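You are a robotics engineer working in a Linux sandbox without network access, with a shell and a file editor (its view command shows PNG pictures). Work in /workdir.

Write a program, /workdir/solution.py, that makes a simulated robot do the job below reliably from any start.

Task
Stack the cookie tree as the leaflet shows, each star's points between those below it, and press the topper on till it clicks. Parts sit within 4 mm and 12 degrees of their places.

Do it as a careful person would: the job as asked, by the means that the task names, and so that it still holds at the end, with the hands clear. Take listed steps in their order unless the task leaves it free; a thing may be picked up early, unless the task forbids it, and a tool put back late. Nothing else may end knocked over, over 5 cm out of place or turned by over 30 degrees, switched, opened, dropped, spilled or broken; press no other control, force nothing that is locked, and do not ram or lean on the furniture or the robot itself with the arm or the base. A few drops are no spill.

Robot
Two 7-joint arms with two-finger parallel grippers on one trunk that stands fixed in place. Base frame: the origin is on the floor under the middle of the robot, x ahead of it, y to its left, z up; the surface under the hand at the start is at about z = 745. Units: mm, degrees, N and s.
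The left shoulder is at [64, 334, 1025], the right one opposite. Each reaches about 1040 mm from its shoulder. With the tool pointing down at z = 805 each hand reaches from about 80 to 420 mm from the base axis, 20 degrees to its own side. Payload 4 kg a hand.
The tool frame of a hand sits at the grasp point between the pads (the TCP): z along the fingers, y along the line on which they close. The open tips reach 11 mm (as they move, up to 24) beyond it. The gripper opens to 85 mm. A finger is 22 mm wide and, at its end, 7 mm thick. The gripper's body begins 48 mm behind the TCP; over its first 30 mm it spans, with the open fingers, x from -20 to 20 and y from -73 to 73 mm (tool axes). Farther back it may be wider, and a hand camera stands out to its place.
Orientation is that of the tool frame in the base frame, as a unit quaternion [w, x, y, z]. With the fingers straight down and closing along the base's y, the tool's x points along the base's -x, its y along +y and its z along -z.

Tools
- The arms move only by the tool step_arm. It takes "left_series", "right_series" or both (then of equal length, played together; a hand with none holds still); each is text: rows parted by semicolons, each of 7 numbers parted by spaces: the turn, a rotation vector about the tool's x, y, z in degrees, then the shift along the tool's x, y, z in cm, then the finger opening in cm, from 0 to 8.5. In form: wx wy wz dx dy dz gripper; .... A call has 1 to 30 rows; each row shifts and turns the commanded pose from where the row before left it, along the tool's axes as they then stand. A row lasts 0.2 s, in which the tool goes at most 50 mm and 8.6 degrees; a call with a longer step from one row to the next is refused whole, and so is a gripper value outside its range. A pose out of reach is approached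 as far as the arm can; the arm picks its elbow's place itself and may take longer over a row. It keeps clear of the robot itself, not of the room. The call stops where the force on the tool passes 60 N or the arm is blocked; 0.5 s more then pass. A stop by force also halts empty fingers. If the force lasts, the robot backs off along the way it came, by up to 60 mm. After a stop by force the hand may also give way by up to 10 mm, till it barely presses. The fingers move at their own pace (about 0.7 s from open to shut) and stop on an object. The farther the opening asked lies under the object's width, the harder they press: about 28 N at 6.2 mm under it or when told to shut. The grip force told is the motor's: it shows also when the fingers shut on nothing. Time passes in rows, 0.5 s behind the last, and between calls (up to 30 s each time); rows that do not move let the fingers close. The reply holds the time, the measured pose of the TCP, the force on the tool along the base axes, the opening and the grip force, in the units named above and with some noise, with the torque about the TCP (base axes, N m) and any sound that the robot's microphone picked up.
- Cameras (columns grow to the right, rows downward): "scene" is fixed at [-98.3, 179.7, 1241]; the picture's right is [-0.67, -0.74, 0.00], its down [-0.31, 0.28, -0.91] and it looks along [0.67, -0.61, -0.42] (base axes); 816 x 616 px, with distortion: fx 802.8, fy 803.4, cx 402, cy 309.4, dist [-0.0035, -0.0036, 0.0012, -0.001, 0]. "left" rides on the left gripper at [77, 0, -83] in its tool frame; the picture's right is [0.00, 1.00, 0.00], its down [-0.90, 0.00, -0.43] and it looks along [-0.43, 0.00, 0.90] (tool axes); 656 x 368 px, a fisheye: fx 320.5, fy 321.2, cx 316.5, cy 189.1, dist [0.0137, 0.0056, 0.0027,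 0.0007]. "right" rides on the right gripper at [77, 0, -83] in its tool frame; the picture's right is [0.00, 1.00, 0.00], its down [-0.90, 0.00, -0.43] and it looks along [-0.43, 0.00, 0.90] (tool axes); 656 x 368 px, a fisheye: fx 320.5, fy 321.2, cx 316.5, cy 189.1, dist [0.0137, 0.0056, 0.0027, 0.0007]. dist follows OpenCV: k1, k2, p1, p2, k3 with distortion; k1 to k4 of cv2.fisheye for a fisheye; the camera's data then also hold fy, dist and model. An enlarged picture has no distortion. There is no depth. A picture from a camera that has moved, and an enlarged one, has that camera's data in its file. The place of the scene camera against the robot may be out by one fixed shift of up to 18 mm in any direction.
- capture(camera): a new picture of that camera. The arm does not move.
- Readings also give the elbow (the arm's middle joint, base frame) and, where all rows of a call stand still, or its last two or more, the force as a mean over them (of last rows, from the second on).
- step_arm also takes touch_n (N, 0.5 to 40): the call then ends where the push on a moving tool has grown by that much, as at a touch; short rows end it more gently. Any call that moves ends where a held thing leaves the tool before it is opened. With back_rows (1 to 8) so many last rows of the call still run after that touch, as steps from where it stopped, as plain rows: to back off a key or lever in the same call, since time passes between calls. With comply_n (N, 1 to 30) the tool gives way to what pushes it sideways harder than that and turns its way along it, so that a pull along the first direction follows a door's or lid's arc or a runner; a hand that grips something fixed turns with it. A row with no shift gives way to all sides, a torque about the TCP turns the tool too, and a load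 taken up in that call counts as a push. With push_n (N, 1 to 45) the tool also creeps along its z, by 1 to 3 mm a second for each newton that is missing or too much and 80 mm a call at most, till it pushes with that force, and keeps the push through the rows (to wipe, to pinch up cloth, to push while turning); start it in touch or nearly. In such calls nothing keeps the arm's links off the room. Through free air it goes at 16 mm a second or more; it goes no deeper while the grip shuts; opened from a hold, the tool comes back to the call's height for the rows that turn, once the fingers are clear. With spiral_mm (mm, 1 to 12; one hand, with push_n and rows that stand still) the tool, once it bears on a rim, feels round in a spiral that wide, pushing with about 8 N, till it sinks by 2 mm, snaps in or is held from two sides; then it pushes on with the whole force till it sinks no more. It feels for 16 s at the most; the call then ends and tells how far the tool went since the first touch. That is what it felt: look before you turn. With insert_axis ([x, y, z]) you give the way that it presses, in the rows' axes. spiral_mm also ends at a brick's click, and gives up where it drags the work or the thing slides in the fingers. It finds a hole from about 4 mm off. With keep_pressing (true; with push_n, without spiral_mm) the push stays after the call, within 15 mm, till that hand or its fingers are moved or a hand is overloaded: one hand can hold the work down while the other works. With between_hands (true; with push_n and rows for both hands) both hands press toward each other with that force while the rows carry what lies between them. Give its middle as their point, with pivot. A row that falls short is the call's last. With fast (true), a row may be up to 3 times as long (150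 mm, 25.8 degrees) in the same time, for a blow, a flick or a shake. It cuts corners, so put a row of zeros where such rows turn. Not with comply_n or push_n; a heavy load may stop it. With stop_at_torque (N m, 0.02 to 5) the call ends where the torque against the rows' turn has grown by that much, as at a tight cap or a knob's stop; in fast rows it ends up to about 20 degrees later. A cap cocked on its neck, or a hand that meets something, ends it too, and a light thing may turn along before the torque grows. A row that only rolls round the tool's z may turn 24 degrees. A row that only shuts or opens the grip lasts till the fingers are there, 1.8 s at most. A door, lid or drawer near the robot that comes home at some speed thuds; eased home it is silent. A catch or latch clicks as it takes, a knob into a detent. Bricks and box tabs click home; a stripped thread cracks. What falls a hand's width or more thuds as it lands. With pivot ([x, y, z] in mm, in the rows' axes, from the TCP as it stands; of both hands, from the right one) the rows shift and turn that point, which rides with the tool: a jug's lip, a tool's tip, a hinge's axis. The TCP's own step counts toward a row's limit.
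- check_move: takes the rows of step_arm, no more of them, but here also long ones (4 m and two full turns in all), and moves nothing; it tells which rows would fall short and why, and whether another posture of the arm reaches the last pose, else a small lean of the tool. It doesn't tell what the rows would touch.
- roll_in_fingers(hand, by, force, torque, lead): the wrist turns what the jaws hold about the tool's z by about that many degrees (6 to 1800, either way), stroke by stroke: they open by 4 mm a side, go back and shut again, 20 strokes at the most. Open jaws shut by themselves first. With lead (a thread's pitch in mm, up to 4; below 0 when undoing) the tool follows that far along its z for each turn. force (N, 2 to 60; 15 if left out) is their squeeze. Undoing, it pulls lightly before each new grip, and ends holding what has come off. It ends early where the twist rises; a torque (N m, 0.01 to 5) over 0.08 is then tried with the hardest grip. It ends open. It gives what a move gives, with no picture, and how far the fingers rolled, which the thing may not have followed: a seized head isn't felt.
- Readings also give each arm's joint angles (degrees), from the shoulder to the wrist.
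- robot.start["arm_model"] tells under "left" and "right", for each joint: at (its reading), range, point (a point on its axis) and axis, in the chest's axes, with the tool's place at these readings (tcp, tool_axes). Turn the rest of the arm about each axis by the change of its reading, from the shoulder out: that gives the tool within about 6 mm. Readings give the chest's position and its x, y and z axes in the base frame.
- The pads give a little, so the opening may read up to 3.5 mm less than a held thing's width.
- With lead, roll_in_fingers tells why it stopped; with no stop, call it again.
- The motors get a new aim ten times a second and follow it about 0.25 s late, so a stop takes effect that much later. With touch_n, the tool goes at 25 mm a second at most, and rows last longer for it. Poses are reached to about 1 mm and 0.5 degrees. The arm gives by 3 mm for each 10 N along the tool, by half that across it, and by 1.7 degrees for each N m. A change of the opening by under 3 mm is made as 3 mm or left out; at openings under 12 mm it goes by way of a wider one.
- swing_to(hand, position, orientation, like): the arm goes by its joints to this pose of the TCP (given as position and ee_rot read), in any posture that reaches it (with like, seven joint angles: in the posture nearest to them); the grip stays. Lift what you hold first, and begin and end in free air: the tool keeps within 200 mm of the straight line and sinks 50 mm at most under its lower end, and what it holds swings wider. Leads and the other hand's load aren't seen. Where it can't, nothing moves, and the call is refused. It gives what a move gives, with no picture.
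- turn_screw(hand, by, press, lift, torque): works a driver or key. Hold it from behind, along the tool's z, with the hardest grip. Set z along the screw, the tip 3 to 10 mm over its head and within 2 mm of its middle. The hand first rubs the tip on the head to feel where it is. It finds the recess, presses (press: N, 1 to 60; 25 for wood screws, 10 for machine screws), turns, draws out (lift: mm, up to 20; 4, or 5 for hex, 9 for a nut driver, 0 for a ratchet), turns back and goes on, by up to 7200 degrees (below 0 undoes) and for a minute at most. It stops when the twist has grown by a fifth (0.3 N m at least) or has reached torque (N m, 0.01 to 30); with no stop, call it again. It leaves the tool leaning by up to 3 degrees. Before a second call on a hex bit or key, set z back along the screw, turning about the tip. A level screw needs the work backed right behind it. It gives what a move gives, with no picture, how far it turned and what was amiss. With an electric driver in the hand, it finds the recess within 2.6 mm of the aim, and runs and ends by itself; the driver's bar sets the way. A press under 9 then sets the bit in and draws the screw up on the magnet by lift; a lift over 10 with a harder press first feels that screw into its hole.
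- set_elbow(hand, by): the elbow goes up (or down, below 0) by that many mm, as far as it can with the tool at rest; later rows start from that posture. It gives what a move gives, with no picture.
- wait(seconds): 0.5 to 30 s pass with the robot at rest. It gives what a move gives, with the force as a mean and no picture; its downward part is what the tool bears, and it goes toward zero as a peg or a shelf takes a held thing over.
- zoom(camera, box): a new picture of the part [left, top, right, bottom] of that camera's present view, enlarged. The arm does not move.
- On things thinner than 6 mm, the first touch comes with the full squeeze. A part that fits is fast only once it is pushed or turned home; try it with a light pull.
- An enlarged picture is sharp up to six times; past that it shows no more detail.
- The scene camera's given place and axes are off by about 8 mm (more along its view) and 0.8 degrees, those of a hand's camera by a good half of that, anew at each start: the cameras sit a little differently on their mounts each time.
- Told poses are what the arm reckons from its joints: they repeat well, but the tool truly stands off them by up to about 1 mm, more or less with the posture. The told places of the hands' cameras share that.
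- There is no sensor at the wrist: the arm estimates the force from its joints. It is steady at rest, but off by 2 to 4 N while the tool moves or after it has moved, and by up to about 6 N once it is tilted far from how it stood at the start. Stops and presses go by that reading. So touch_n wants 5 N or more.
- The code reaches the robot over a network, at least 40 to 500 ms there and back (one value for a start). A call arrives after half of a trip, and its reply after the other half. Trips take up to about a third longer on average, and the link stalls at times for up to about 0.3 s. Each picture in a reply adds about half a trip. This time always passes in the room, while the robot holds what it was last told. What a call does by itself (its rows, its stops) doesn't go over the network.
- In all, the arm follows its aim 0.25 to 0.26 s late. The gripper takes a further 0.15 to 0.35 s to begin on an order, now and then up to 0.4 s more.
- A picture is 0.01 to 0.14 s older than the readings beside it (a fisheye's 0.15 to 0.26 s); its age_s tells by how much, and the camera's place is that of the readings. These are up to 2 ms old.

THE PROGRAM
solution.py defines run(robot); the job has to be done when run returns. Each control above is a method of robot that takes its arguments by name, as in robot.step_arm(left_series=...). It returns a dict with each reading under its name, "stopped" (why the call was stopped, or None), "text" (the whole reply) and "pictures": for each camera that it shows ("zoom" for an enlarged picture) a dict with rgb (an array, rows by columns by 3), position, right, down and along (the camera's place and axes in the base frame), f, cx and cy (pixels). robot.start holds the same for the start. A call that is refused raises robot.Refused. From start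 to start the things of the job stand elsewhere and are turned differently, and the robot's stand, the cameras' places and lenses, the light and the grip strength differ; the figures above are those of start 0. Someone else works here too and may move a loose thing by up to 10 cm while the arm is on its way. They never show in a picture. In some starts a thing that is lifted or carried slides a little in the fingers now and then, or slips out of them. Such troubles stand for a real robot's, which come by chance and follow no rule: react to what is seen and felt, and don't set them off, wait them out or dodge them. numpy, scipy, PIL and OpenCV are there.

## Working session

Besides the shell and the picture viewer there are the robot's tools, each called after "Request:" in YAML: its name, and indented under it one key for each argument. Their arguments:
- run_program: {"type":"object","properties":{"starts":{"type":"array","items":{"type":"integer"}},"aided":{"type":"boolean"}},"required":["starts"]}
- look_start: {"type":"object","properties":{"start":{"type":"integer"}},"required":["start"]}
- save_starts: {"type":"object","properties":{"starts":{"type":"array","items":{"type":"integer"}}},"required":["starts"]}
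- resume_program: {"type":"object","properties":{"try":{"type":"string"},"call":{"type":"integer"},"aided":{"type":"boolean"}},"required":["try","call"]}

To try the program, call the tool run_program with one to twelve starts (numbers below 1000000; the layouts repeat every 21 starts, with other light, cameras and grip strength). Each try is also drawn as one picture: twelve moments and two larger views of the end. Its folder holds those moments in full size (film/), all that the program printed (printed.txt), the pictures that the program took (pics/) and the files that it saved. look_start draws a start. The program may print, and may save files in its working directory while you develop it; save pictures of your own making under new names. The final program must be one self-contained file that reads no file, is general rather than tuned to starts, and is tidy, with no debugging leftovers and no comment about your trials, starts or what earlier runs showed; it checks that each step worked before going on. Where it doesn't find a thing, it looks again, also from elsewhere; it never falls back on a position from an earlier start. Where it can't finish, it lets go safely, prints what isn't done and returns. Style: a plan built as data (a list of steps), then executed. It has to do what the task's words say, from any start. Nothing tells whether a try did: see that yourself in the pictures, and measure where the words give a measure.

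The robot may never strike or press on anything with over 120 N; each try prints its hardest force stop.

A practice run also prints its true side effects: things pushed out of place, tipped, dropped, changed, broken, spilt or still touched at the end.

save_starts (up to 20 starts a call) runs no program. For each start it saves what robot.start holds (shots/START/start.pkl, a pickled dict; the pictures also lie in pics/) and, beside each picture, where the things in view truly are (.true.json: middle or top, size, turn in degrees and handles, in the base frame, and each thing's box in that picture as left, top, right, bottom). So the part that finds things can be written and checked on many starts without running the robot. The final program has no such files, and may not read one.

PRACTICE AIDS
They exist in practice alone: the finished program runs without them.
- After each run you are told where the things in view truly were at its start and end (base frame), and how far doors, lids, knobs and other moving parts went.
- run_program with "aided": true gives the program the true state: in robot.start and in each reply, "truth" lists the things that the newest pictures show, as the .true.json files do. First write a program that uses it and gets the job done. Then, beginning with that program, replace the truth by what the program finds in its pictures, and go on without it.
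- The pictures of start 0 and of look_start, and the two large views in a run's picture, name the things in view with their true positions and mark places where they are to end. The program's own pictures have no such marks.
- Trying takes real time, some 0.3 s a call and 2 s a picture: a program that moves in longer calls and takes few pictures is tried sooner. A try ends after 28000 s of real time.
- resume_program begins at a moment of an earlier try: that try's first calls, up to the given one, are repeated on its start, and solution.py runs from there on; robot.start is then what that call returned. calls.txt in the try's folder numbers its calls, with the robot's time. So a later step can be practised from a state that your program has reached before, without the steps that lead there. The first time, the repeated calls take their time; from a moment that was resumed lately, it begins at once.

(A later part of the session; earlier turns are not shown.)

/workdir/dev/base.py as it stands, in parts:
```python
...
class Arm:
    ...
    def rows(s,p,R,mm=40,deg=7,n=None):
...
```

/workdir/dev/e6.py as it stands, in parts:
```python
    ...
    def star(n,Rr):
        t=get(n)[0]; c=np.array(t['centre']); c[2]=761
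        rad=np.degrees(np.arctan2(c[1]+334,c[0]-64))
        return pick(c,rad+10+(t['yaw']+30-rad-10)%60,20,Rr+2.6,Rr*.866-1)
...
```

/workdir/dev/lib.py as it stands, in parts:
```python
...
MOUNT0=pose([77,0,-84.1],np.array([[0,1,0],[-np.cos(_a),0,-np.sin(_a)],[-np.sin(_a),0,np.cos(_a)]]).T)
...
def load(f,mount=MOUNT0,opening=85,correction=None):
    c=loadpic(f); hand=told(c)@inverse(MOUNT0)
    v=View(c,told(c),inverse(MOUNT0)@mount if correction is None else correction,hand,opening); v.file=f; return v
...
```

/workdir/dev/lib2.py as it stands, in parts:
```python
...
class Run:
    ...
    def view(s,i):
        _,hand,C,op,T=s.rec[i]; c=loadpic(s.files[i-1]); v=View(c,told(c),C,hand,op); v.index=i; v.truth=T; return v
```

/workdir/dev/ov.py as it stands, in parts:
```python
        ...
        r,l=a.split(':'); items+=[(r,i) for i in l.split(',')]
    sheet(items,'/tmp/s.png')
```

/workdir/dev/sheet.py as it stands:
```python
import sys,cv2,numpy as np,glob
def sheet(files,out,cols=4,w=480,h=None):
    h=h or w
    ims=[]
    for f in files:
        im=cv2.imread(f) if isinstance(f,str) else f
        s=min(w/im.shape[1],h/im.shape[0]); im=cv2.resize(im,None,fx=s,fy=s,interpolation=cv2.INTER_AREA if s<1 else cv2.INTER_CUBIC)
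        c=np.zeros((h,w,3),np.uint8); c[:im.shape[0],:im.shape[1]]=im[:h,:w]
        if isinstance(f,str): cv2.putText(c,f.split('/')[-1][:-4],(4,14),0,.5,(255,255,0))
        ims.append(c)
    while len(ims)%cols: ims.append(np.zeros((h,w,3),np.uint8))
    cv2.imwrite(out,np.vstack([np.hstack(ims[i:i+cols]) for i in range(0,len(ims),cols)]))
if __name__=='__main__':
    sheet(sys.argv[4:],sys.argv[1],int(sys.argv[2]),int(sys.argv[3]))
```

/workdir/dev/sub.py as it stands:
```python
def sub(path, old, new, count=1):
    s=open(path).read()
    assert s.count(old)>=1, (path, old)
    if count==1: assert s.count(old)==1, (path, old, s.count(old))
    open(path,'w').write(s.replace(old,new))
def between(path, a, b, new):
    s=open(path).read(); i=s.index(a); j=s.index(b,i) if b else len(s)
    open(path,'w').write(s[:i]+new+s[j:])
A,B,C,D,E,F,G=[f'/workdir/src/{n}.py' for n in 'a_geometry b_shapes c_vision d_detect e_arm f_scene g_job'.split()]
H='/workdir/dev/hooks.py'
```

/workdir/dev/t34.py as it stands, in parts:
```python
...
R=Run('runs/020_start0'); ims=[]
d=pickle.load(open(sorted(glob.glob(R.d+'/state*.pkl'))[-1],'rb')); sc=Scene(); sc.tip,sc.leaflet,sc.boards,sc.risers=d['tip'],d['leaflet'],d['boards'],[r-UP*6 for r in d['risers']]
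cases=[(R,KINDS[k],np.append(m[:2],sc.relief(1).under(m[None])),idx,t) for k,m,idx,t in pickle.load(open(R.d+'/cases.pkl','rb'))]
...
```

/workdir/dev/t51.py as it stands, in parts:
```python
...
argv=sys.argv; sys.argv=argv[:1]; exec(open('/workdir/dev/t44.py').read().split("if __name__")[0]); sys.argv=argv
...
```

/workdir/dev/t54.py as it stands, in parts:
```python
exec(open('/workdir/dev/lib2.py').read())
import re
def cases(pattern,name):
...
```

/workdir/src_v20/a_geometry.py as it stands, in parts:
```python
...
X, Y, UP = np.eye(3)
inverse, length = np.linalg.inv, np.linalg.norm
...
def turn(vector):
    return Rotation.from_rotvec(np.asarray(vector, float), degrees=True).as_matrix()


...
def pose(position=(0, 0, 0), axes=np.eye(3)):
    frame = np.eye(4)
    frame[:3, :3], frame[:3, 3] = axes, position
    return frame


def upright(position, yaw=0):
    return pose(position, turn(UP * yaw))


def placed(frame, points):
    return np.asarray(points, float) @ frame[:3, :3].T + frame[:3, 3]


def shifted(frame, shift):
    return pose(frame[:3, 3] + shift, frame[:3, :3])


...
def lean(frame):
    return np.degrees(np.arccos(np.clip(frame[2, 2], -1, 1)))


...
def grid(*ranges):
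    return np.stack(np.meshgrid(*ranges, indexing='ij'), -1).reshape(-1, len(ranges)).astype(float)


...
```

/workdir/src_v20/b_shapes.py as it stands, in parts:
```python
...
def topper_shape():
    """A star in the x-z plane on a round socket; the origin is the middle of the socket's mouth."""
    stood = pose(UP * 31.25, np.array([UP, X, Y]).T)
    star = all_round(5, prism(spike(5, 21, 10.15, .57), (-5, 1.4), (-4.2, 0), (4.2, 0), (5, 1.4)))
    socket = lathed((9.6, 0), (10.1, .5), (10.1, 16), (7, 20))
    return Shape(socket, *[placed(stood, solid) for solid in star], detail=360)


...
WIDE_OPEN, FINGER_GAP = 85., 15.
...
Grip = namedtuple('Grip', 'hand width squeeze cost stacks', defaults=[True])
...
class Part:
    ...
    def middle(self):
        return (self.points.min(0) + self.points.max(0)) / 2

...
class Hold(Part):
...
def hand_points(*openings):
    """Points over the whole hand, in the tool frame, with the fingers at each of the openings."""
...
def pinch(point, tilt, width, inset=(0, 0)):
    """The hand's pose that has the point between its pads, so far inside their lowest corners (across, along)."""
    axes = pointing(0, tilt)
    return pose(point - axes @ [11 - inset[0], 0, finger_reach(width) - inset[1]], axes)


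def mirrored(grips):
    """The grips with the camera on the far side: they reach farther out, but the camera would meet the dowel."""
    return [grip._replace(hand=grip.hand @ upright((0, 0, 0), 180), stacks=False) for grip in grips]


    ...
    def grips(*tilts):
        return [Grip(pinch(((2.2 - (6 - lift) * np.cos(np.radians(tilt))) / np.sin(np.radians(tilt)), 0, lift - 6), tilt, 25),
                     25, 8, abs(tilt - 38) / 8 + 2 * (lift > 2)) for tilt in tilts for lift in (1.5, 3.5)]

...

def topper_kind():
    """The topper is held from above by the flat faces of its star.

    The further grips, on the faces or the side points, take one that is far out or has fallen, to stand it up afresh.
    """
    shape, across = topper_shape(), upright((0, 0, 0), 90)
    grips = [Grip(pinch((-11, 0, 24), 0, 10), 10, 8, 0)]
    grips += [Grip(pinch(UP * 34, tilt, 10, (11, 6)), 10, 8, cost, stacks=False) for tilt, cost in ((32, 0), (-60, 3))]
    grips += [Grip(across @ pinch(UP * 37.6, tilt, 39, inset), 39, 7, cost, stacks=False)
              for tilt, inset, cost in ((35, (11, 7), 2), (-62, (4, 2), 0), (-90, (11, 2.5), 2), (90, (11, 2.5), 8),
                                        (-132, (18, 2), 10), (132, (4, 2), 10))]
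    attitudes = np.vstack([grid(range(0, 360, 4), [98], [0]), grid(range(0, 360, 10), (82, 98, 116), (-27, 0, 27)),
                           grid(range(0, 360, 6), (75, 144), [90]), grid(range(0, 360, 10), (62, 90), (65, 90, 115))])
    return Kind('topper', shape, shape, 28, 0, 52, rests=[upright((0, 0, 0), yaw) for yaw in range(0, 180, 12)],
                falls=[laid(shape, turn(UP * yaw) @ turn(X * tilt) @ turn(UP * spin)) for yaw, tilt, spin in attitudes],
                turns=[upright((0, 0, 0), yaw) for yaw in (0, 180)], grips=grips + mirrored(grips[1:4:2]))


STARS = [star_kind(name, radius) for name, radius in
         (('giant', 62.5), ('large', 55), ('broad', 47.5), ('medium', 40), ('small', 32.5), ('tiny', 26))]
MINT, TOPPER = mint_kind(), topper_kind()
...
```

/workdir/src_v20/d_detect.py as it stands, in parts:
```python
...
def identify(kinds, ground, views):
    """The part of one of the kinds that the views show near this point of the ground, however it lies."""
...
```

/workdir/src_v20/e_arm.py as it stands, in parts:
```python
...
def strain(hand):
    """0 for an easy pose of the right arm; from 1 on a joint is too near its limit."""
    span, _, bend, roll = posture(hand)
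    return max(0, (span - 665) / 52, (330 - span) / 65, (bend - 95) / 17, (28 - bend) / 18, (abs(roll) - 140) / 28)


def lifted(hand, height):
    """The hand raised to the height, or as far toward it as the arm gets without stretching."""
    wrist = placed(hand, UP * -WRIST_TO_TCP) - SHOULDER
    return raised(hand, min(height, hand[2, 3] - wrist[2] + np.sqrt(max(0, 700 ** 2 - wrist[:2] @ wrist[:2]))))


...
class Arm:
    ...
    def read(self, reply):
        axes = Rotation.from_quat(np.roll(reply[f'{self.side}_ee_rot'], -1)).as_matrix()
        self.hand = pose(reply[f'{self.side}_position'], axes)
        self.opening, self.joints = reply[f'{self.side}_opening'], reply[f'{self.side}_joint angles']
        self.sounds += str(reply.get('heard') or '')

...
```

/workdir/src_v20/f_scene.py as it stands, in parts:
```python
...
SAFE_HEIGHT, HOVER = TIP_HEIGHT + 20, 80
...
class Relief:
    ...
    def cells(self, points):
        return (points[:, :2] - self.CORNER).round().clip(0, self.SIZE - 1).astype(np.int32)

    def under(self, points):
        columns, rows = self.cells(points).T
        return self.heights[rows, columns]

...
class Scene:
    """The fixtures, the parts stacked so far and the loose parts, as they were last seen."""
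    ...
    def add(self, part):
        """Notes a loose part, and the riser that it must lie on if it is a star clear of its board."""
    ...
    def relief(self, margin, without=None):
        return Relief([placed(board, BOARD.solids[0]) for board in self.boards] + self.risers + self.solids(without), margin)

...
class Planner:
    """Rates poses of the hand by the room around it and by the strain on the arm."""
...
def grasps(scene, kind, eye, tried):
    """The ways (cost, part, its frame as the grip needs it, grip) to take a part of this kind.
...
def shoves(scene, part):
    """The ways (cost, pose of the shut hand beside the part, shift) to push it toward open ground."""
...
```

```bash
cd /workdir && cat dev/lib2.py; cat dev/t51.py; cat > dev/t61.py <<'E'
exec(open('/workdir/dev/t54.py').read().split("if __name__")[0])
out=[]
for k,(R,ids,g,t,old) in enumerate([c for c in cases('029_*','topper') if c[3]['tilt']>5]):
    if k%2!=int(sys.argv[1]): continue
    V=[R.view(i) for i in ids]; p=identify([TOPPER],g,V)
    out.append((R.d,ids,g,t,p and p.frame)); print(R.d[-3:],ids,t['centre'],t['tilt'],p and (round(lean(p.frame),1),round(np.degrees(np.arcsin(p.frame[2,0])),1),round(p.bottom,1)),flush=True)
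pickle.dump(out,open(f'/tmp/tops{sys.argv[1]}.pkl','wb'))
E
(python3 dev/t61.py 0 > /tmp/a0.txt & python3 dev/t61.py 1 > /tmp/a1.txt; wait); sort /tmp/a0.txt /tmp/a1.txt
```

```text
exec(open('/workdir/dev/lib.py').read())
class Run:
    def __init__(s,d):
        s.d=d; s.rec={r[0]:r for r in pickle.load(open(d+'/views.pkl','rb'))}; s.files=[f for f in sorted(glob.glob(d+'/pics/*.png'),key=lambda f:int(f.split('/')[-1].split('_')[0])) if '/000_' not in f]
        s.log=open(d+'/log.txt').read().splitlines()
    def view(s,i):
        _,hand,C,op,T=s.rec[i]; c=loadpic(s.files[i-1]); v=View(c,told(c),C,hand,op); v.index=i; v.truth=T; return v
# Monte Carlo: a part falls somewhere; is there a grasp?
import sys
argv=sys.argv; sys.argv=argv[:1]; exec(open('/workdir/dev/t44.py').read().split("if __name__")[0]); sys.argv=argv
from scipy.optimize import minimize
def dense(kind):
    P=[]
    for s in kind.body.solids:
        r=np.random.default_rng(0); a,b=s[r.integers(len(s),size=150)],s[r.integers(len(s),size=150)]; w=r.random((150,1)); P+=[s,a*w+b*(1-w)]
    return np.vstack(P)
def drop(sc,kind,axes,xy):
    P=dense(kind); c=P.mean(0); c[:2]=0; rel=sc.relief(0)
    def fr(v):
        R=turn([*v,0])@axes; f=pose(np.append(xy,0)-R@c,R); return shifted(f,UP*-rel.room(placed(f,P)))
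    r=minimize(lambda v:placed(fr(v),c)[2],[0,0],method='Nelder-Mead',options=dict(initial_simplex=[[0,0],[5,0],[0,5]],xatol=.3,fatol=.03))
    return fr(r.x)
def case(rng,name):
    while True:
        s=int(rng.integers(21)); sc=build(s)
        if not sc.missing(STACK): break
    levels=[i for i,k in enumerate(STACK) if name in k.name]; level=int(rng.choice(levels)); kind=STACK[level]
    for k in STACK[:level]:
        ps=[p for p in sc.loose if p.kind is k]; sc.loose.remove(ps[rng.integers(len(ps))]); sc.tree.append(Part(k,sc.seat(k,sc.seat_yaws(k)[0])))
    ps=[p for p in sc.loose if p.kind is kind]; p=ps[rng.integers(len(ps))]; sc.loose.remove(p)
    others=[q for q in sc.loose if q.kind is kind]
    while True:
        w=rng.random(); xy=p.frame[:2,3]*w+sc.tip[:2]*(1-w)+rng.normal(size=2)*45
        if length(xy-sc.tip[:2])<30+kind.radius: continue
        ax=turn(UP*rng.uniform(0,360))
        if kind is TOPPER: ax=ax@turn(X*98)@turn(UP*180*rng.integers(2))
        elif kind in STARS and rng.random()<.3: ax=ax@turn(X*180)
        f=drop(sc,kind,ax,xy); part=Part(kind,f)
        if part.bottom<770 and part.points[:,2].max()<830: break
    sc.loose.append(part); return s,sc,part
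def chk(sc,part):
    out=[]
    for _ in range(3):
        D=shoves(sc,part); sc.loose.remove(part)
        if not D: return out+['nodrag']
        ax=turn(UP*yaw_of(part.frame))@turn(X*180*(lean(part.frame)>90)) if part.kind is not TOPPER else part.frame[:3,:3]
        part=Part(part.kind,drop(sc,part.kind,ax,(part.middle+D[0][2]*.75)[:2])); sc.loose.append(part)
        n=len([g for g in grasps(sc,part.kind,MOUNT0[:3,3],[]) if g[1] is part]); out.append((round(180-lean(D[0][1])),D[0][2][:2].round(),round(D[0][1][2,3]),n))
        if n: break
    return out
if __name__=='__main__':
    name,n=sys.argv[1],int(sys.argv[2]); rng=np.random.default_rng(int(sys.argv[3]) if len(sys.argv)>3 else 0); bad=[]; reg=0
    for i in range(n):
        s,sc,part=case(rng,name); Gs=[g for g in grasps(sc,part.kind,MOUNT0[:3,3],[]) if g[1] is part]
        if not Gs: bad.append((s,sc,part)); print(i,'NONE',s,part.kind.name,part.middle,f'lean {lean(part.frame):.0f} bottom {part.bottom:.0f} fromstand {length((part.middle-sc.tip)[:2]):.0f}',chk(sc,part),flush=True)
        else: reg+=not Planner(sc).placings(part.kind,Gs[0][3],inverse(Gs[0][3].hand))
    print(name,'none',len(bad),'regrip',reg,'of',n)
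Still running in the background as job /tmp/bash_jobs.1000/959acd007e55 (pid 14258).
```

```bash
sort /tmp/a0.txt /tmp/a1.txt; cat /workdir/dev/lib.py | head -20
```

```text
126 [250, 251] [622.0, -533.0, 761.0] 74 (np.float64(73.1), np.float64(62.0), np.float64(742.4))
126 [260, 261] [656.0, -534.0, 761.0] 74 (np.float64(73.8), np.float64(62.5), np.float64(742.9))
126 [270, 271] [690.0, -533.0, 761.0] 74 (np.float64(73.1), np.float64(62.3), np.float64(743.4))
126 [280, 281] [724.0, -533.0, 761.0] 74 (np.float64(73.1), np.float64(62.2), np.float64(744.7))
126 [290, 291] [740.0, -491.0, 754.0] 98 (np.float64(98.2), np.float64(5.9), np.float64(744.9))
126 [298, 299] [740.0, -491.0, 754.0] 98 (np.float64(98.6), np.float64(5.3), np.float64(745.2))
126 [312, 313] [529.0, -129.0, 764.0] 98 (np.float64(98.0), np.float64(5.5), np.float64(752.4))
128 [222, 223] [403.0, -834.0, 754.0] 98 (np.float64(98.1), np.float64(7.5), np.float64(743.3))
129 [222, 223] [581.0, -527.0, 758.0] 83 (np.float64(82.9), np.float64(-1.4), np.float64(742.2))
132 [194, 195] [595.0, -757.0, 764.0] 98 (np.float64(98.2), np.float64(5.3), np.float64(753.3))
132 [208, 209] [589.0, -131.0, 764.0] 98 (np.float64(98.3), np.float64(5.0), np.float64(753.1))
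132 [236, 237] [611.0, -231.0, 771.0] 76 (np.float64(75.0), np.float64(75.0), np.float64(753.7))
132 [264, 265] [586.0, -384.0, 754.0] 98 (np.float64(97.8), np.float64(5.7), np.float64(741.9))
132 [274, 275] [555.0, -396.0, 754.0] 98 (np.float64(97.5), np.float64(5.2), np.float64(743.4))
137 [247, 248] [554.0, -555.0, 764.0] 98 (np.float64(97.9), np.float64(-6.0), np.float64(752.6))
137 [261, 262] [447.0, -594.0, 754.0] 98 (np.float64(98.4), np.float64(6.3), np.float64(744.4))
137 [271, 272] [446.0, -641.0, 754.0] 98 (np.float64(96.9), np.float64(6.2), np.float64(741.6))
137 [299, 300] [548.0, -330.0, 760.0] 79 (np.float64(79.5), np.float64(6.8), np.float64(744.3))
137 [309, 310] [541.0, -335.0, 759.0] 81 (np.float64(80.5), np.float64(5.1), np.float64(744.1))
137 [319, 320] [570.0, -336.0, 759.0] 81 (np.float64(81.2), np.float64(22.5), np.float64(742.5))
137 [329, 330] [530.0, -340.0, 758.0] 83 (np.float64(83.4), np.float64(4.0), np.float64(745.6))
137 [339, 340] [488.0, -349.0, 754.0] 98 (np.float64(97.6), np.float64(-6.1), np.float64(743.9))
137 [349, 350] [490.0, -355.0, 754.0] 98 (np.float64(97.9), np.float64(5.7), np.float64(744.4))
137 [357, 358] [490.0, -355.0, 754.0] 98 (np.float64(97.8), np.float64(5.4), np.float64(744.1))
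137 [365, 366] [490.0, -355.0, 754.0] 98 (np.float64(96.9), np.float64(6.1), np.float64(741.4))
138 [194, 195] [501.0, -847.0, 754.0] 98 (np.float64(96.8), np.float64(-6.2), np.float64(742.2))
138 [208, 209] [590.0, -130.0, 764.0] 98 (np.float64(97.8), np.float64(-7.8), np.float64(754.1))
138 [250, 251] [532.0, -346.0, 758.0] 83 (np.float64(83.1), np.float64(22.2), np.float64(742.9))
138 [260, 261] [527.0, -353.0, 754.0] 98 (np.float64(97.8), np.float64(-1.4), np.float64(743.5))
138 [268, 269] [527.0, -353.0, 754.0] 98 (np.float64(98.2), np.float64(-1.3), np.float64(744.0))
138 [276, 277] [527.0, -353.0, 754.0] 98 (np.float64(98.3), np.float64(-1.7), np.float64(742.9))
139 [228, 229] [521.0, -707.0, 764.0] 98 (np.float64(98.5), np.float64(5.1), np.float64(753.4))
140 [203, 204] [748.0, -761.0, 754.0] 98 (np.float64(98.1), np.float64(-6.1), np.float64(743.7))
142 [194, 195] [604.0, -783.0, 764.0] 98 (np.float64(97.9), np.float64(5.4), np.float64(755.8))
142 [208, 209] [422.0, -621.0, 754.0] 98 (np.float64(97.4), np.float64(-5.8), np.float64(743.1))
142 [236, 237] [561.0, -403.0, 757.0] 84 (np.float64(83.8), np.float64(22.6), np.float64(744.1))
142 [246, 247] [586.0, -401.0, 757.0] 86 (np.float64(86.1), np.float64(22.8), np.float64(743.6))
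142 [256, 257] [570.0, -403.0, 757.0] 84 (np.float64(83.8), np.float64(22.2), np.float64(742.0))
142 [266, 267] [531.0, -410.0, 758.0] 85 (np.float64(84.9), np.float64(4.9), np.float64(743.8))
142 [276, 277] [524.0, -416.0, 754.0] 98 (np.float64(98.7), np.float64(-5.3), np.float64(744.6))
142 [286, 287] [511.0, -432.0, 754.0] 98 (np.float64(97.3), np.float64(5.8), np.float64(741.7))
142 [294, 295] [511.0, -432.0, 754.0] 98 (np.float64(97.6), np.float64(5.2), np.float64(742.7))
142 [302, 303] [511.0, -432.0, 754.0] 98 (np.float64(98.5), np.float64(6.3), np.float64(743.2))
142 [312, 313] [493.0, -440.0, 754.0] 98 (np.float64(97.7), np.float64(-5.4), np.float64(743.8))
142 [322, 323] [452.0, -455.0, 754.0] 98 (np.float64(97.6), np.float64(5.6), np.float64(743.4))
142 [336, 337] [402.0, -654.0, 754.0] 98 (np.float64(97.8), np.float64(-5.3), np.float64(744.4))
142 [364, 365] [520.0, -430.0, 754.0] 98 (np.float64(98.0), np.float64(-5.7), np.float64(744.6))
142 [374, 375] [495.0, -457.0, 754.0] 98 (np.float64(97.5), np.float64(-6.7), np.float64(743.5))
142 [384, 385] [486.0, -485.0, 754.0] 98 (np.float64(96.3), np.float64(-7.2), np.float64(741.8))
146 [194, 195] [571.0, -647.0, 764.0] 98 (np.float64(98.1), np.float64(5.6), np.float64(753.8))
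import sys,json,pickle,glob,os,time
sys.path.insert(0,'/workdir/dev')
for _f in sorted(glob.glob('/workdir/src/*.py')): exec(compile(open(_f).read(),_f,'exec'))
from sheet import sheet
np.set_printoptions(precision=2,suppress=True,linewidth=200)
_a=np.arcsin(.43)
MOUNT0=pose([77,0,-84.1],np.array([[0,1,0],[-np.cos(_a),0,-np.sin(_a)],[-np.sin(_a),0,np.cos(_a)]]).T)
def loadpic(f):
    c=json.load(open(f[:-4]+'.json')); c['rgb']=cv2.imread(f)[...,::-1].copy(); return c
def told(c):
    u,_,v=np.linalg.svd(np.column_stack([c['right'],c['down'],c['along']])); return pose(c['position'],u@v)
def load(f,mount=MOUNT0,opening=85,correction=None):
    c=loadpic(f); hand=told(c)@inverse(MOUNT0)
    v=View(c,told(c),inverse(MOUNT0)@mount if correction is None else correction,hand,opening); v.file=f; return v
def records(run):
    rec=pickle.load(open(run+'/rec.pkl','rb')); fs=[f for f in sorted(glob.glob(run+'/pics/*.png')) if '/000_' not in f]
    return [(t,r,f) for (t,r),f in zip(rec,fs)]
def draw(view,items,k=1):
    im=cv2.resize(view.colour[...,::-1].astype(np.uint8),None,fx=k,fy=k,interpolation=cv2.INTER_CUBIC)
    for it in items:
```

```bash
cd /workdir && cat > dev/t62.py <<'E'
exec(open('/workdir/dev/lib2.py').read())
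KINDS=STARS+[MINT,TOPPER]
def scene_of(d):
    st=[pickle.load(open(f,'rb')) for f in sorted(glob.glob(d+'/state*.pkl'))]; s=[s for s in st if 'part 13' in s['what']][0]
    sc=Scene(); P=lambda L:[Part(KINDS[k],f) for k,f in L]
    sc.tip,sc.leaflet,sc.boards,sc.risers,sc.tree=s['tip'],s['leaflet'],s['boards'],s['risers'],P(s['tree']); return sc
C=sorted(pickle.load(open('/tmp/tops0.pkl','rb'))+pickle.load(open('/tmp/tops1.pkl','rb')),key=lambda c:(c[0],c[1]))
if __name__=='__main__':
  n=0; t0=time.time()
  for d,ids,g,t,f in C:
    sc=scene_of(d); sc.add(Part(TOPPER,f)); Gs=grasps(sc,TOPPER,MOUNT0[:3,3],[]); n+=bool(Gs)
    print(d[-3:],ids,t['centre'],t['tilt'],'stand %.0f'%length((np.array(t['centre'])-sc.tip)[:2]),len(Gs),[([x is g[3] for x in TOPPER.grips].index(True),g[3].width,round(180-lean(g[2]@g[3].hand)),round(g[0])) for g in Gs[:3]], '' if Gs else len(shoves(sc,sc.loose[0])))
  print(n,len(C),time.time()-t0)
E
python3 dev/t62.py | tail -1
python3 - <<'E'
exec(open('/workdir/dev/sub.py').read())
between(B,"def topper_kind():","    attitudes = np.vstack([grid(range(0, 360, 4)",'''def topper_kind():
    """The topper is held from above by the flat faces of its star.

    Further grips, on the faces or the side points, take one that is far out or has fallen, to stand it up afresh.
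    Those by its two ends only bring it out into the open.
    """
    shape = topper_shape()
    faces = [Grip(pinch((-11, 0, 24), 0, 10), 10, 8, 0)]
    faces += [Grip(pinch(UP * 34, tilt, 10, (11, 6)), 10, 8, cost, stacks=False) for tilt, cost in ((32, 0), (-60, 3))]
    holds = [(90, 35, (11, 7), 2)] + [(spin, *hold) for spin in (84, 96) for hold in (
        (-62, (4, 2), 0), (-90, (11, 2.5), 2), (90, (11, 2.5), 8), (-132, (18, 2), 10), (132, (4, 2), 10))]
    points = [Grip(upright(UP * 37.6, spin) @ pinch(np.zeros(3), tilt, 39, inset), 39, 7, cost, stacks=False)
              for spin, tilt, inset, cost in holds]
    ends = [Grip(upright(UP * 26, spin) @ pose(axes=turn(X * 90)) @ pinch(np.zeros(3), 0, 52, (inset, 1.5)), 52, 7, 18, stacks=False)
            for spin in range(0, 180, 15) for inset in (1.5, 20.5)]
''')
sub(B,"grips=grips + mirrored(grips[1:4:2]))","grips=faces + points + ends + mirrored([faces[1], points[0], *ends]))")
E
python3 dev/t62.py
```

```text
18 50 15.084518909454346
126 [250, 251] [622.0, -533.0, 761.0] 74 stand 98 5 [(55, 52, 41, 70), (29, 52, 41, 71), (53, 52, 28, 71)] 
126 [260, 261] [656.0, -534.0, 761.0] 74 stand 105 1 [(31, 52, 54, 75)] 
126 [270, 271] [690.0, -533.0, 761.0] 74 stand 119 1 [(31, 52, 54, 71)] 
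126 [280, 281] [724.0, -533.0, 761.0] 74 stand 141 7 [(55, 52, 40, 69), (29, 52, 40, 69), (51, 52, 18, 69)] 
126 [290, 291] [740.0, -491.0, 754.0] 98 stand 131 1 [(7, 39, 34, 70)] 
126 [298, 299] [740.0, -491.0, 754.0] 98 stand 131 0 [] 0
126 [312, 313] [529.0, -129.0, 764.0] 98 stand 320 17 [(4, 39, 36, 51), (5, 39, 8, 52), (6, 39, 8, 59)] 
128 [222, 223] [403.0, -834.0, 754.0] 98 stand 451 11 [(4, 39, 36, 51), (5, 39, 8, 52), (6, 39, 8, 60)] 
129 [222, 223] [581.0, -527.0, 758.0] 83 stand 99 1 [(4, 39, 22, 55)] 
132 [194, 195] [595.0, -757.0, 764.0] 98 stand 325 13 [(7, 39, 34, 61), (8, 39, 34, 62), (47, 52, 51, 69)] 
132 [208, 209] [589.0, -131.0, 764.0] 98 stand 324 17 [(4, 39, 36, 51), (5, 39, 8, 52), (6, 39, 8, 59)] 
132 [236, 237] [611.0, -231.0, 771.0] 76 stand 222 20 [(1, 10, 43, 51), (2, 10, 15, 53), (29, 52, 21, 69)] 
132 [264, 265] [586.0, -384.0, 754.0] 98 stand 109 5 [(14, 52, 10, 70), (40, 52, 10, 71), (47, 52, 51, 71)] 
132 [274, 275] [555.0, -396.0, 754.0] 98 stand 131 17 [(5, 39, 8, 54), (6, 39, 8, 60), (7, 39, 34, 60)] 
137 [247, 248] [554.0, -555.0, 764.0] 98 stand 137 12 [(11, 39, 8, 58), (13, 39, 34, 61), (12, 39, 34, 61)] 
137 [261, 262] [447.0, -594.0, 754.0] 98 stand 218 7 [(5, 39, 8, 56), (6, 39, 8, 61), (8, 39, 34, 62)] 
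137 [271, 272] [446.0, -641.0, 754.0] 98 stand 258 10 [(4, 39, 35, 57), (5, 39, 7, 59), (6, 39, 7, 63)] 
137 [299, 300] [548.0, -330.0, 760.0] 79 stand 96 0 [] 8
137 [309, 310] [541.0, -335.0, 759.0] 81 stand 94 3 [(5, 39, 9, 56), (4, 39, 19, 57), (6, 39, 9, 61)] 
137 [319, 320] [570.0, -336.0, 759.0] 81 stand 85 0 [] 5
137 [329, 330] [530.0, -340.0, 758.0] 83 stand 95 3 [(37, 52, 13, 72), (15, 52, 8, 74), (63, 52, 13, 74)] 
137 [339, 340] [488.0, -349.0, 754.0] 98 stand 116 0 [] 4
137 [349, 350] [490.0, -355.0, 754.0] 98 stand 111 0 [] 0
137 [357, 358] [490.0, -355.0, 754.0] 98 stand 111 0 [] 0
137 [365, 366] [490.0, -355.0, 754.0] 98 stand 111 0 [] 0
138 [194, 195] [501.0, -847.0, 754.0] 98 stand 423 12 [(12, 39, 35, 60), (13, 39, 35, 62), (45, 52, 25, 68)] 
138 [208, 209] [590.0, -130.0, 764.0] 98 stand 300 15 [(9, 39, 36, 52), (10, 39, 8, 53), (11, 39, 8, 59)] 
138 [250, 251] [532.0, -346.0, 758.0] 83 stand 91 2 [(35, 52, 10, 71), (28, 52, 53, 72)] 
138 [260, 261] [527.0, -353.0, 754.0] 98 stand 87 0 [] 0
138 [268, 269] [527.0, -353.0, 754.0] 98 stand 87 0 [] 0
138 [276, 277] [527.0, -353.0, 754.0] 98 stand 87 0 [] 0
139 [228, 229] [521.0, -707.0, 764.0] 98 stand 278 16 [(4, 39, 37, 51), (5, 39, 9, 52), (6, 39, 9, 60)] 
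140 [203, 204] [748.0, -761.0, 754.0] 98 stand 307 1 [(9, 39, 36, 51)] 
142 [194, 195] [604.0, -783.0, 764.0] 98 stand 298 13 [(8, 39, 34, 62), (7, 39, 34, 63), (13, 39, 36, 63)] 
142 [208, 209] [422.0, -621.0, 754.0] 98 stand 213 15 [(10, 39, 7, 54), (11, 39, 7, 58), (13, 39, 35, 61)] 
142 [236, 237] [561.0, -403.0, 757.0] 84 stand 86 3 [(30, 52, 38, 74), (56, 52, 38, 75), (54, 52, 53, 95)] 
142 [246, 247] [586.0, -401.0, 757.0] 86 stand 84 0 [] 6
142 [256, 257] [570.0, -403.0, 757.0] 84 stand 84 0 [] 5
142 [266, 267] [531.0, -410.0, 758.0] 85 stand 93 3 [(30, 52, 55, 71), (15, 52, 7, 72), (36, 52, 11, 75)] 
142 [276, 277] [524.0, -416.0, 754.0] 98 stand 93 0 [] 1
142 [286, 287] [511.0, -432.0, 754.0] 98 stand 92 0 [] 0
142 [294, 295] [511.0, -432.0, 754.0] 98 stand 92 0 [] 0
142 [302, 303] [511.0, -432.0, 754.0] 98 stand 92 0 [] 0
142 [312, 313] [493.0, -440.0, 754.0] 98 stand 103 3 [(14, 52, 9, 73), (62, 52, 22, 75), (36, 52, 22, 77)] 
142 [322, 323] [452.0, -455.0, 754.0] 98 stand 137 11 [(4, 39, 36, 54), (5, 39, 8, 55), (6, 39, 8, 59)] 
142 [336, 337] [402.0, -654.0, 754.0] 98 stand 249 9 [(9, 39, 36, 52), (10, 39, 8, 54), (11, 39, 8, 58)] 
142 [364, 365] [520.0, -430.0, 754.0] 98 stand 86 0 [] 3
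142 [374, 375] [495.0, -457.0, 754.0] 98 stand 95 2 [(14, 52, 10, 72), (40, 52, 10, 92)] 
142 [384, 385] [486.0, -485.0, 754.0] 98 stand 100 5 [(9, 39, 34, 52), (14, 52, 10, 72), (16, 52, 10, 72)] 
146 [194, 195] [571.0, -647.0, 764.0] 98 stand 223 20 [(5, 39, 8, 55), (56, 52, 55, 68), (58, 52, 40, 68)] 
33 50 10.382195234298706
```

```bash
cd /workdir && cat > dev/t63.py <<'E'
exec(open('/workdir/dev/t62.py').read().split("if __name__")[0])
ims=[]
for d,ids,g,t,f in C:
    sc=scene_of(d); sc.add(Part(TOPPER,f)); part=sc.loose[0]
    if grasps(sc,TOPPER,MOUNT0[:3,3],[]): continue
    rel=sc.relief(0); H=np.clip((rel.heights-745)*5+40,0,255).astype(np.uint8); c=rel.cells(part.middle[None])[0]
    im=cv2.resize(H[c[1]-100:c[1]+100,c[0]-100:c[0]+100][::-1],(300,300)); cv2.putText(im,f'{d[-3:]} {ids[0]}',(4,16),0,.5,255,1); ims.append(im)
    pl=Planner(sc,without=part); r2=pl.reliefs[2]; rows=[]
    for T in TOPPER.turns:
        for k,gr in enumerate(TOPPER.grips):
            h=f@T@gr.hand; h=shifted(h,part.frame[:3,3]-f[:3,3])
            if h[2,2]>-.3: continue
            P=placed(h,hand_points(gr.width,gr.width+FINGER_GAP)); gap=P[:,2]-r2.under(P); i=gap.argmin()
            rows.append((round(gap[i],1),k,gr.width,round(180-lean(h)),round(max(strain(h),strain(lifted(shifted(h,UP*80),SAFE_HEIGHT+50))),2),round(float(r2.under(P)[i]))))
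    print(d[-3:],ids,[tuple(map(float,r)) for r in sorted(rows,reverse=True)[:5]])
while len(ims)%6: ims.append(ims[0]*0)
cv2.imwrite('/tmp/s.png',np.vstack([np.hstack(ims[k:k+6]) for k in range(0,len(ims),6)]))
E
python3 dev/t63.py
```

```text
126 [298, 299] [(3.1, 6.0, 39.0, 9.0, 1.98, 745.0), (-1.8, 11.0, 39.0, 14.0, 2.24, 745.0), (-4.0, 7.0, 39.0, 33.0, 0.98, 845.0), (-4.6, 12.0, 39.0, 35.0, 0.31, 755.0), (-28.9, 40.0, 52.0, 10.0, 1.93, 836.0)]
137 [299, 300] [(0.6, 61.0, 52.0, 25.0, 0.99, 745.0), (0.6, 35.0, 52.0, 25.0, 0.98, 745.0), (-1.2, 4.0, 39.0, 17.0, 0.0, 767.0), (-3.0, 59.0, 52.0, 39.0, 0.79, 745.0), (-3.0, 33.0, 52.0, 39.0, 0.63, 745.0)]
137 [319, 320] [(-0.3, 35.0, 52.0, 11.0, 0.35, 755.0), (-2.2, 52.0, 52.0, 68.0, 1.41, 755.0), (-5.5, 59.0, 52.0, 24.0, 0.32, 755.0), (-5.5, 33.0, 52.0, 24.0, 0.32, 755.0), (-6.7, 54.0, 52.0, 53.0, 1.2, 767.0)]
137 [339, 340] [(-0.4, 4.0, 39.0, 38.0, 0.42, 767.0), (-0.5, 8.0, 39.0, 36.0, 1.0, 755.0), (-0.5, 7.0, 39.0, 36.0, 1.0, 755.0), (-5.6, 60.0, 52.0, 37.0, 0.0, 755.0), (-5.6, 58.0, 52.0, 52.0, 0.72, 755.0)]
137 [349, 350] [(-5.8, 58.0, 52.0, 40.0, 0.75, 755.0), (-5.8, 56.0, 52.0, 55.0, 1.3, 755.0), (-5.8, 32.0, 52.0, 40.0, 0.18, 755.0), (-5.8, 30.0, 52.0, 55.0, 0.55, 755.0), (-6.3, 60.0, 52.0, 25.0, 0.18, 755.0)]
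137 [357, 358] [(-5.7, 58.0, 52.0, 40.0, 0.8, 755.0), (-5.7, 56.0, 52.0, 55.0, 1.26, 755.0), (-5.7, 32.0, 52.0, 40.0, 0.22, 755.0), (-5.7, 30.0, 52.0, 55.0, 0.58, 755.0), (-6.2, 60.0, 52.0, 26.0, 0.18, 755.0)]
137 [365, 366] [(-5.0, 58.0, 52.0, 39.0, 0.8, 755.0), (-5.0, 56.0, 52.0, 54.0, 1.25, 755.0), (-5.0, 32.0, 52.0, 39.0, 0.21, 755.0), (-5.0, 30.0, 52.0, 54.0, 0.58, 755.0), (-5.5, 60.0, 52.0, 25.0, 0.25, 755.0)]
138 [260, 261] [(-5.7, 58.0, 52.0, 47.0, 0.64, 755.0), (-5.7, 32.0, 52.0, 47.0, 0.0, 755.0), (-5.9, 60.0, 52.0, 32.0, 0.0, 755.0), (-5.9, 56.0, 52.0, 62.0, 1.27, 755.0), (-5.9, 34.0, 52.0, 32.0, 0.0, 755.0)]
138 [268, 269] [(-6.0, 58.0, 52.0, 47.0, 0.61, 755.0), (-6.0, 32.0, 52.0, 47.0, 0.0, 755.0), (-6.2, 60.0, 52.0, 32.0, 0.0, 755.0), (-6.2, 56.0, 52.0, 62.0, 1.25, 755.0), (-6.2, 34.0, 52.0, 32.0, 0.0, 755.0)]
138 [276, 277] [(-6.2, 58.0, 52.0, 47.0, 0.62, 755.0), (-6.2, 32.0, 52.0, 47.0, 0.0, 755.0), (-6.3, 60.0, 52.0, 33.0, 0.0, 755.0), (-6.3, 34.0, 52.0, 33.0, 0.0, 755.0), (-6.5, 56.0, 52.0, 62.0, 1.25, 755.0)]
142 [246, 247] [(0.3, 54.0, 52.0, 52.0, 0.49, 767.0), (-2.6, 52.0, 52.0, 67.0, 0.73, 755.0), (-3.6, 28.0, 52.0, 52.0, 0.0, 761.0), (-4.0, 35.0, 52.0, 8.0, 0.0, 755.0), (-5.6, 56.0, 52.0, 37.0, 0.02, 767.0)]
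142 [256, 257] [(-2.4, 54.0, 52.0, 53.0, 1.1, 767.0), (-2.7, 28.0, 52.0, 53.0, 0.0, 755.0), (-2.9, 35.0, 52.0, 10.0, 0.12, 755.0), (-3.4, 52.0, 52.0, 68.0, 1.36, 755.0), (-5.9, 56.0, 52.0, 38.0, 0.53, 767.0)]
142 [276, 277] [(-6.5, 60.0, 52.0, 36.0, 0.13, 755.0), (-6.5, 58.0, 52.0, 51.0, 1.17, 755.0), (-6.5, 34.0, 52.0, 36.0, 0.0, 755.0), (-6.5, 32.0, 52.0, 51.0, 0.16, 755.0), (-7.1, 62.0, 52.0, 22.0, 0.11, 755.0)]
142 [286, 287] [(-3.8, 60.0, 52.0, 25.0, 0.61, 755.0), (-3.8, 58.0, 52.0, 40.0, 1.02, 755.0), (-3.8, 34.0, 52.0, 25.0, 0.61, 755.0), (-3.8, 32.0, 52.0, 40.0, 0.56, 755.0), (-4.3, 36.0, 52.0, 12.0, 0.44, 767.0)]
142 [294, 295] [(-4.1, 60.0, 52.0, 26.0, 0.56, 755.0), (-4.1, 58.0, 52.0, 40.0, 1.04, 755.0), (-4.1, 34.0, 52.0, 26.0, 0.56, 755.0), (-4.1, 32.0, 52.0, 40.0, 0.6, 755.0), (-4.5, 36.0, 52.0, 12.0, 0.39, 755.0)]
142 [302, 303] [(-4.2, 36.0, 52.0, 12.0, 0.41, 755.0), (-4.5, 60.0, 52.0, 25.0, 0.55, 755.0), (-4.5, 34.0, 52.0, 25.0, 0.55, 755.0), (-4.9, 58.0, 52.0, 39.0, 0.92, 755.0), (-4.9, 32.0, 52.0, 39.0, 0.53, 755.0)]
142 [364, 365] [(4.0, 23.0, 52.0, 55.0, 0.76, 745.0), (-0.2, 47.0, 52.0, 40.0, 0.19, 767.0), (-0.2, 21.0, 52.0, 40.0, 1.18, 767.0), (-0.8, 42.0, 52.0, 12.0, 0.82, 755.0), (-0.8, 16.0, 52.0, 12.0, 0.82, 755.0)]
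```

View /tmp/s.png

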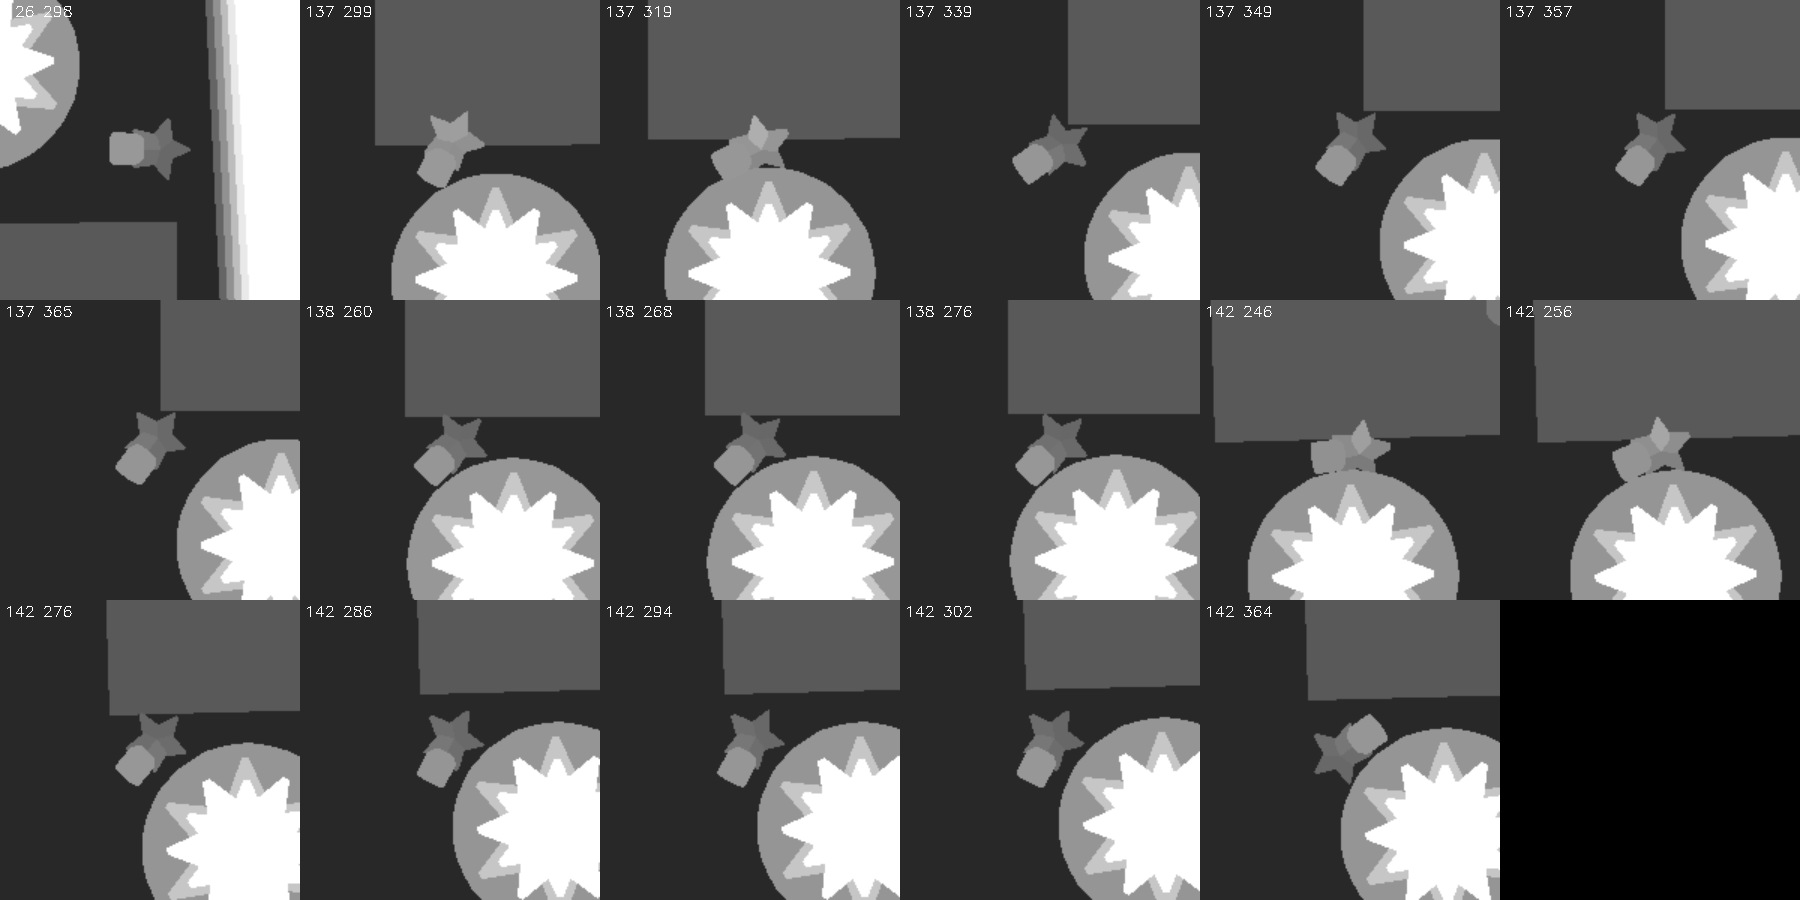

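```bash
cd /workdir && ls && cat STRESS; wc -l src/*.py; diff -r src src_v20
```

```text
STRESS
build.sh
dev
pics
runs
shots
show.py
solution.py
src
src_v16
src_v17
src_v18
src_v19
src_v20
start0
dict(id=4, modes=['late'], topper=3, star=0, mint=0, limit=6000)
  113 src/a_geometry.py
  343 src/b_shapes.py
  285 src/c_vision.py
  158 src/d_detect.py
  182 src/e_arm.py
  191 src/f_scene.py
  463 src/g_job.py
 1735 total
diff -r src/b_shapes.py src_v20/b_shapes.py
319,320c319
<     Further grips, on the faces or the side points, take one that is far out or has fallen, to stand it up afresh.
<     Those by its two ends only bring it out into the open.
---
>     The further grips, on the faces or the side points, take one that is far out or has fallen, to stand it up afresh.
322,330c321,326
<     shape = topper_shape()
<     faces = [Grip(pinch((-11, 0, 24), 0, 10), 10, 8, 0)]
<     faces += [Grip(pinch(UP * 34, tilt, 10, (11, 6)), 10, 8, cost, stacks=False) for tilt, cost in ((32, 0), (-60, 3))]
<     holds = [(90, 35, (11, 7), 2)] + [(spin, *hold) for spin in (84, 96) for hold in (
<         (-62, (4, 2), 0), (-90, (11, 2.5), 2), (90, (11, 2.5), 8), (-132, (18, 2), 10), (132, (4, 2), 10))]
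<     points = [Grip(upright(UP * 37.6, spin) @ pinch(np.zeros(3), tilt, 39, inset), 39, 7, cost, stacks=False)
<               for spin, tilt, inset, cost in holds]
<     ends = [Grip(upright(UP * 26, spin) @ pose(axes=turn(X * 90)) @ pinch(np.zeros(3), 0, 52, (inset, 1.5)), 52, 7, 18, stacks=False)
<             for spin in range(0, 180, 15) for inset in (1.5, 20.5)]
---
>     shape, across = topper_shape(), upright((0, 0, 0), 90)
>     grips = [Grip(pinch((-11, 0, 24), 0, 10), 10, 8, 0)]
>     grips += [Grip(pinch(UP * 34, tilt, 10, (11, 6)), 10, 8, cost, stacks=False) for tilt, cost in ((32, 0), (-60, 3))]
>     grips += [Grip(across @ pinch(UP * 37.6, tilt, 39, inset), 39, 7, cost, stacks=False)
>               for tilt, inset, cost in ((35, (11, 7), 2), (-62, (4, 2), 0), (-90, (11, 2.5), 2), (90, (11, 2.5), 8),
>                                         (-132, (18, 2), 10), (132, (4, 2), 10))]
335c331
<                 turns=[upright((0, 0, 0), yaw) for yaw in (0, 180)], grips=faces + points + ends + mirrored([faces[1], points[0], *ends]))
---
>                 turns=[upright((0, 0, 0), yaw) for yaw in (0, 180)], grips=grips + mirrored(grips[1:4:2]))
```

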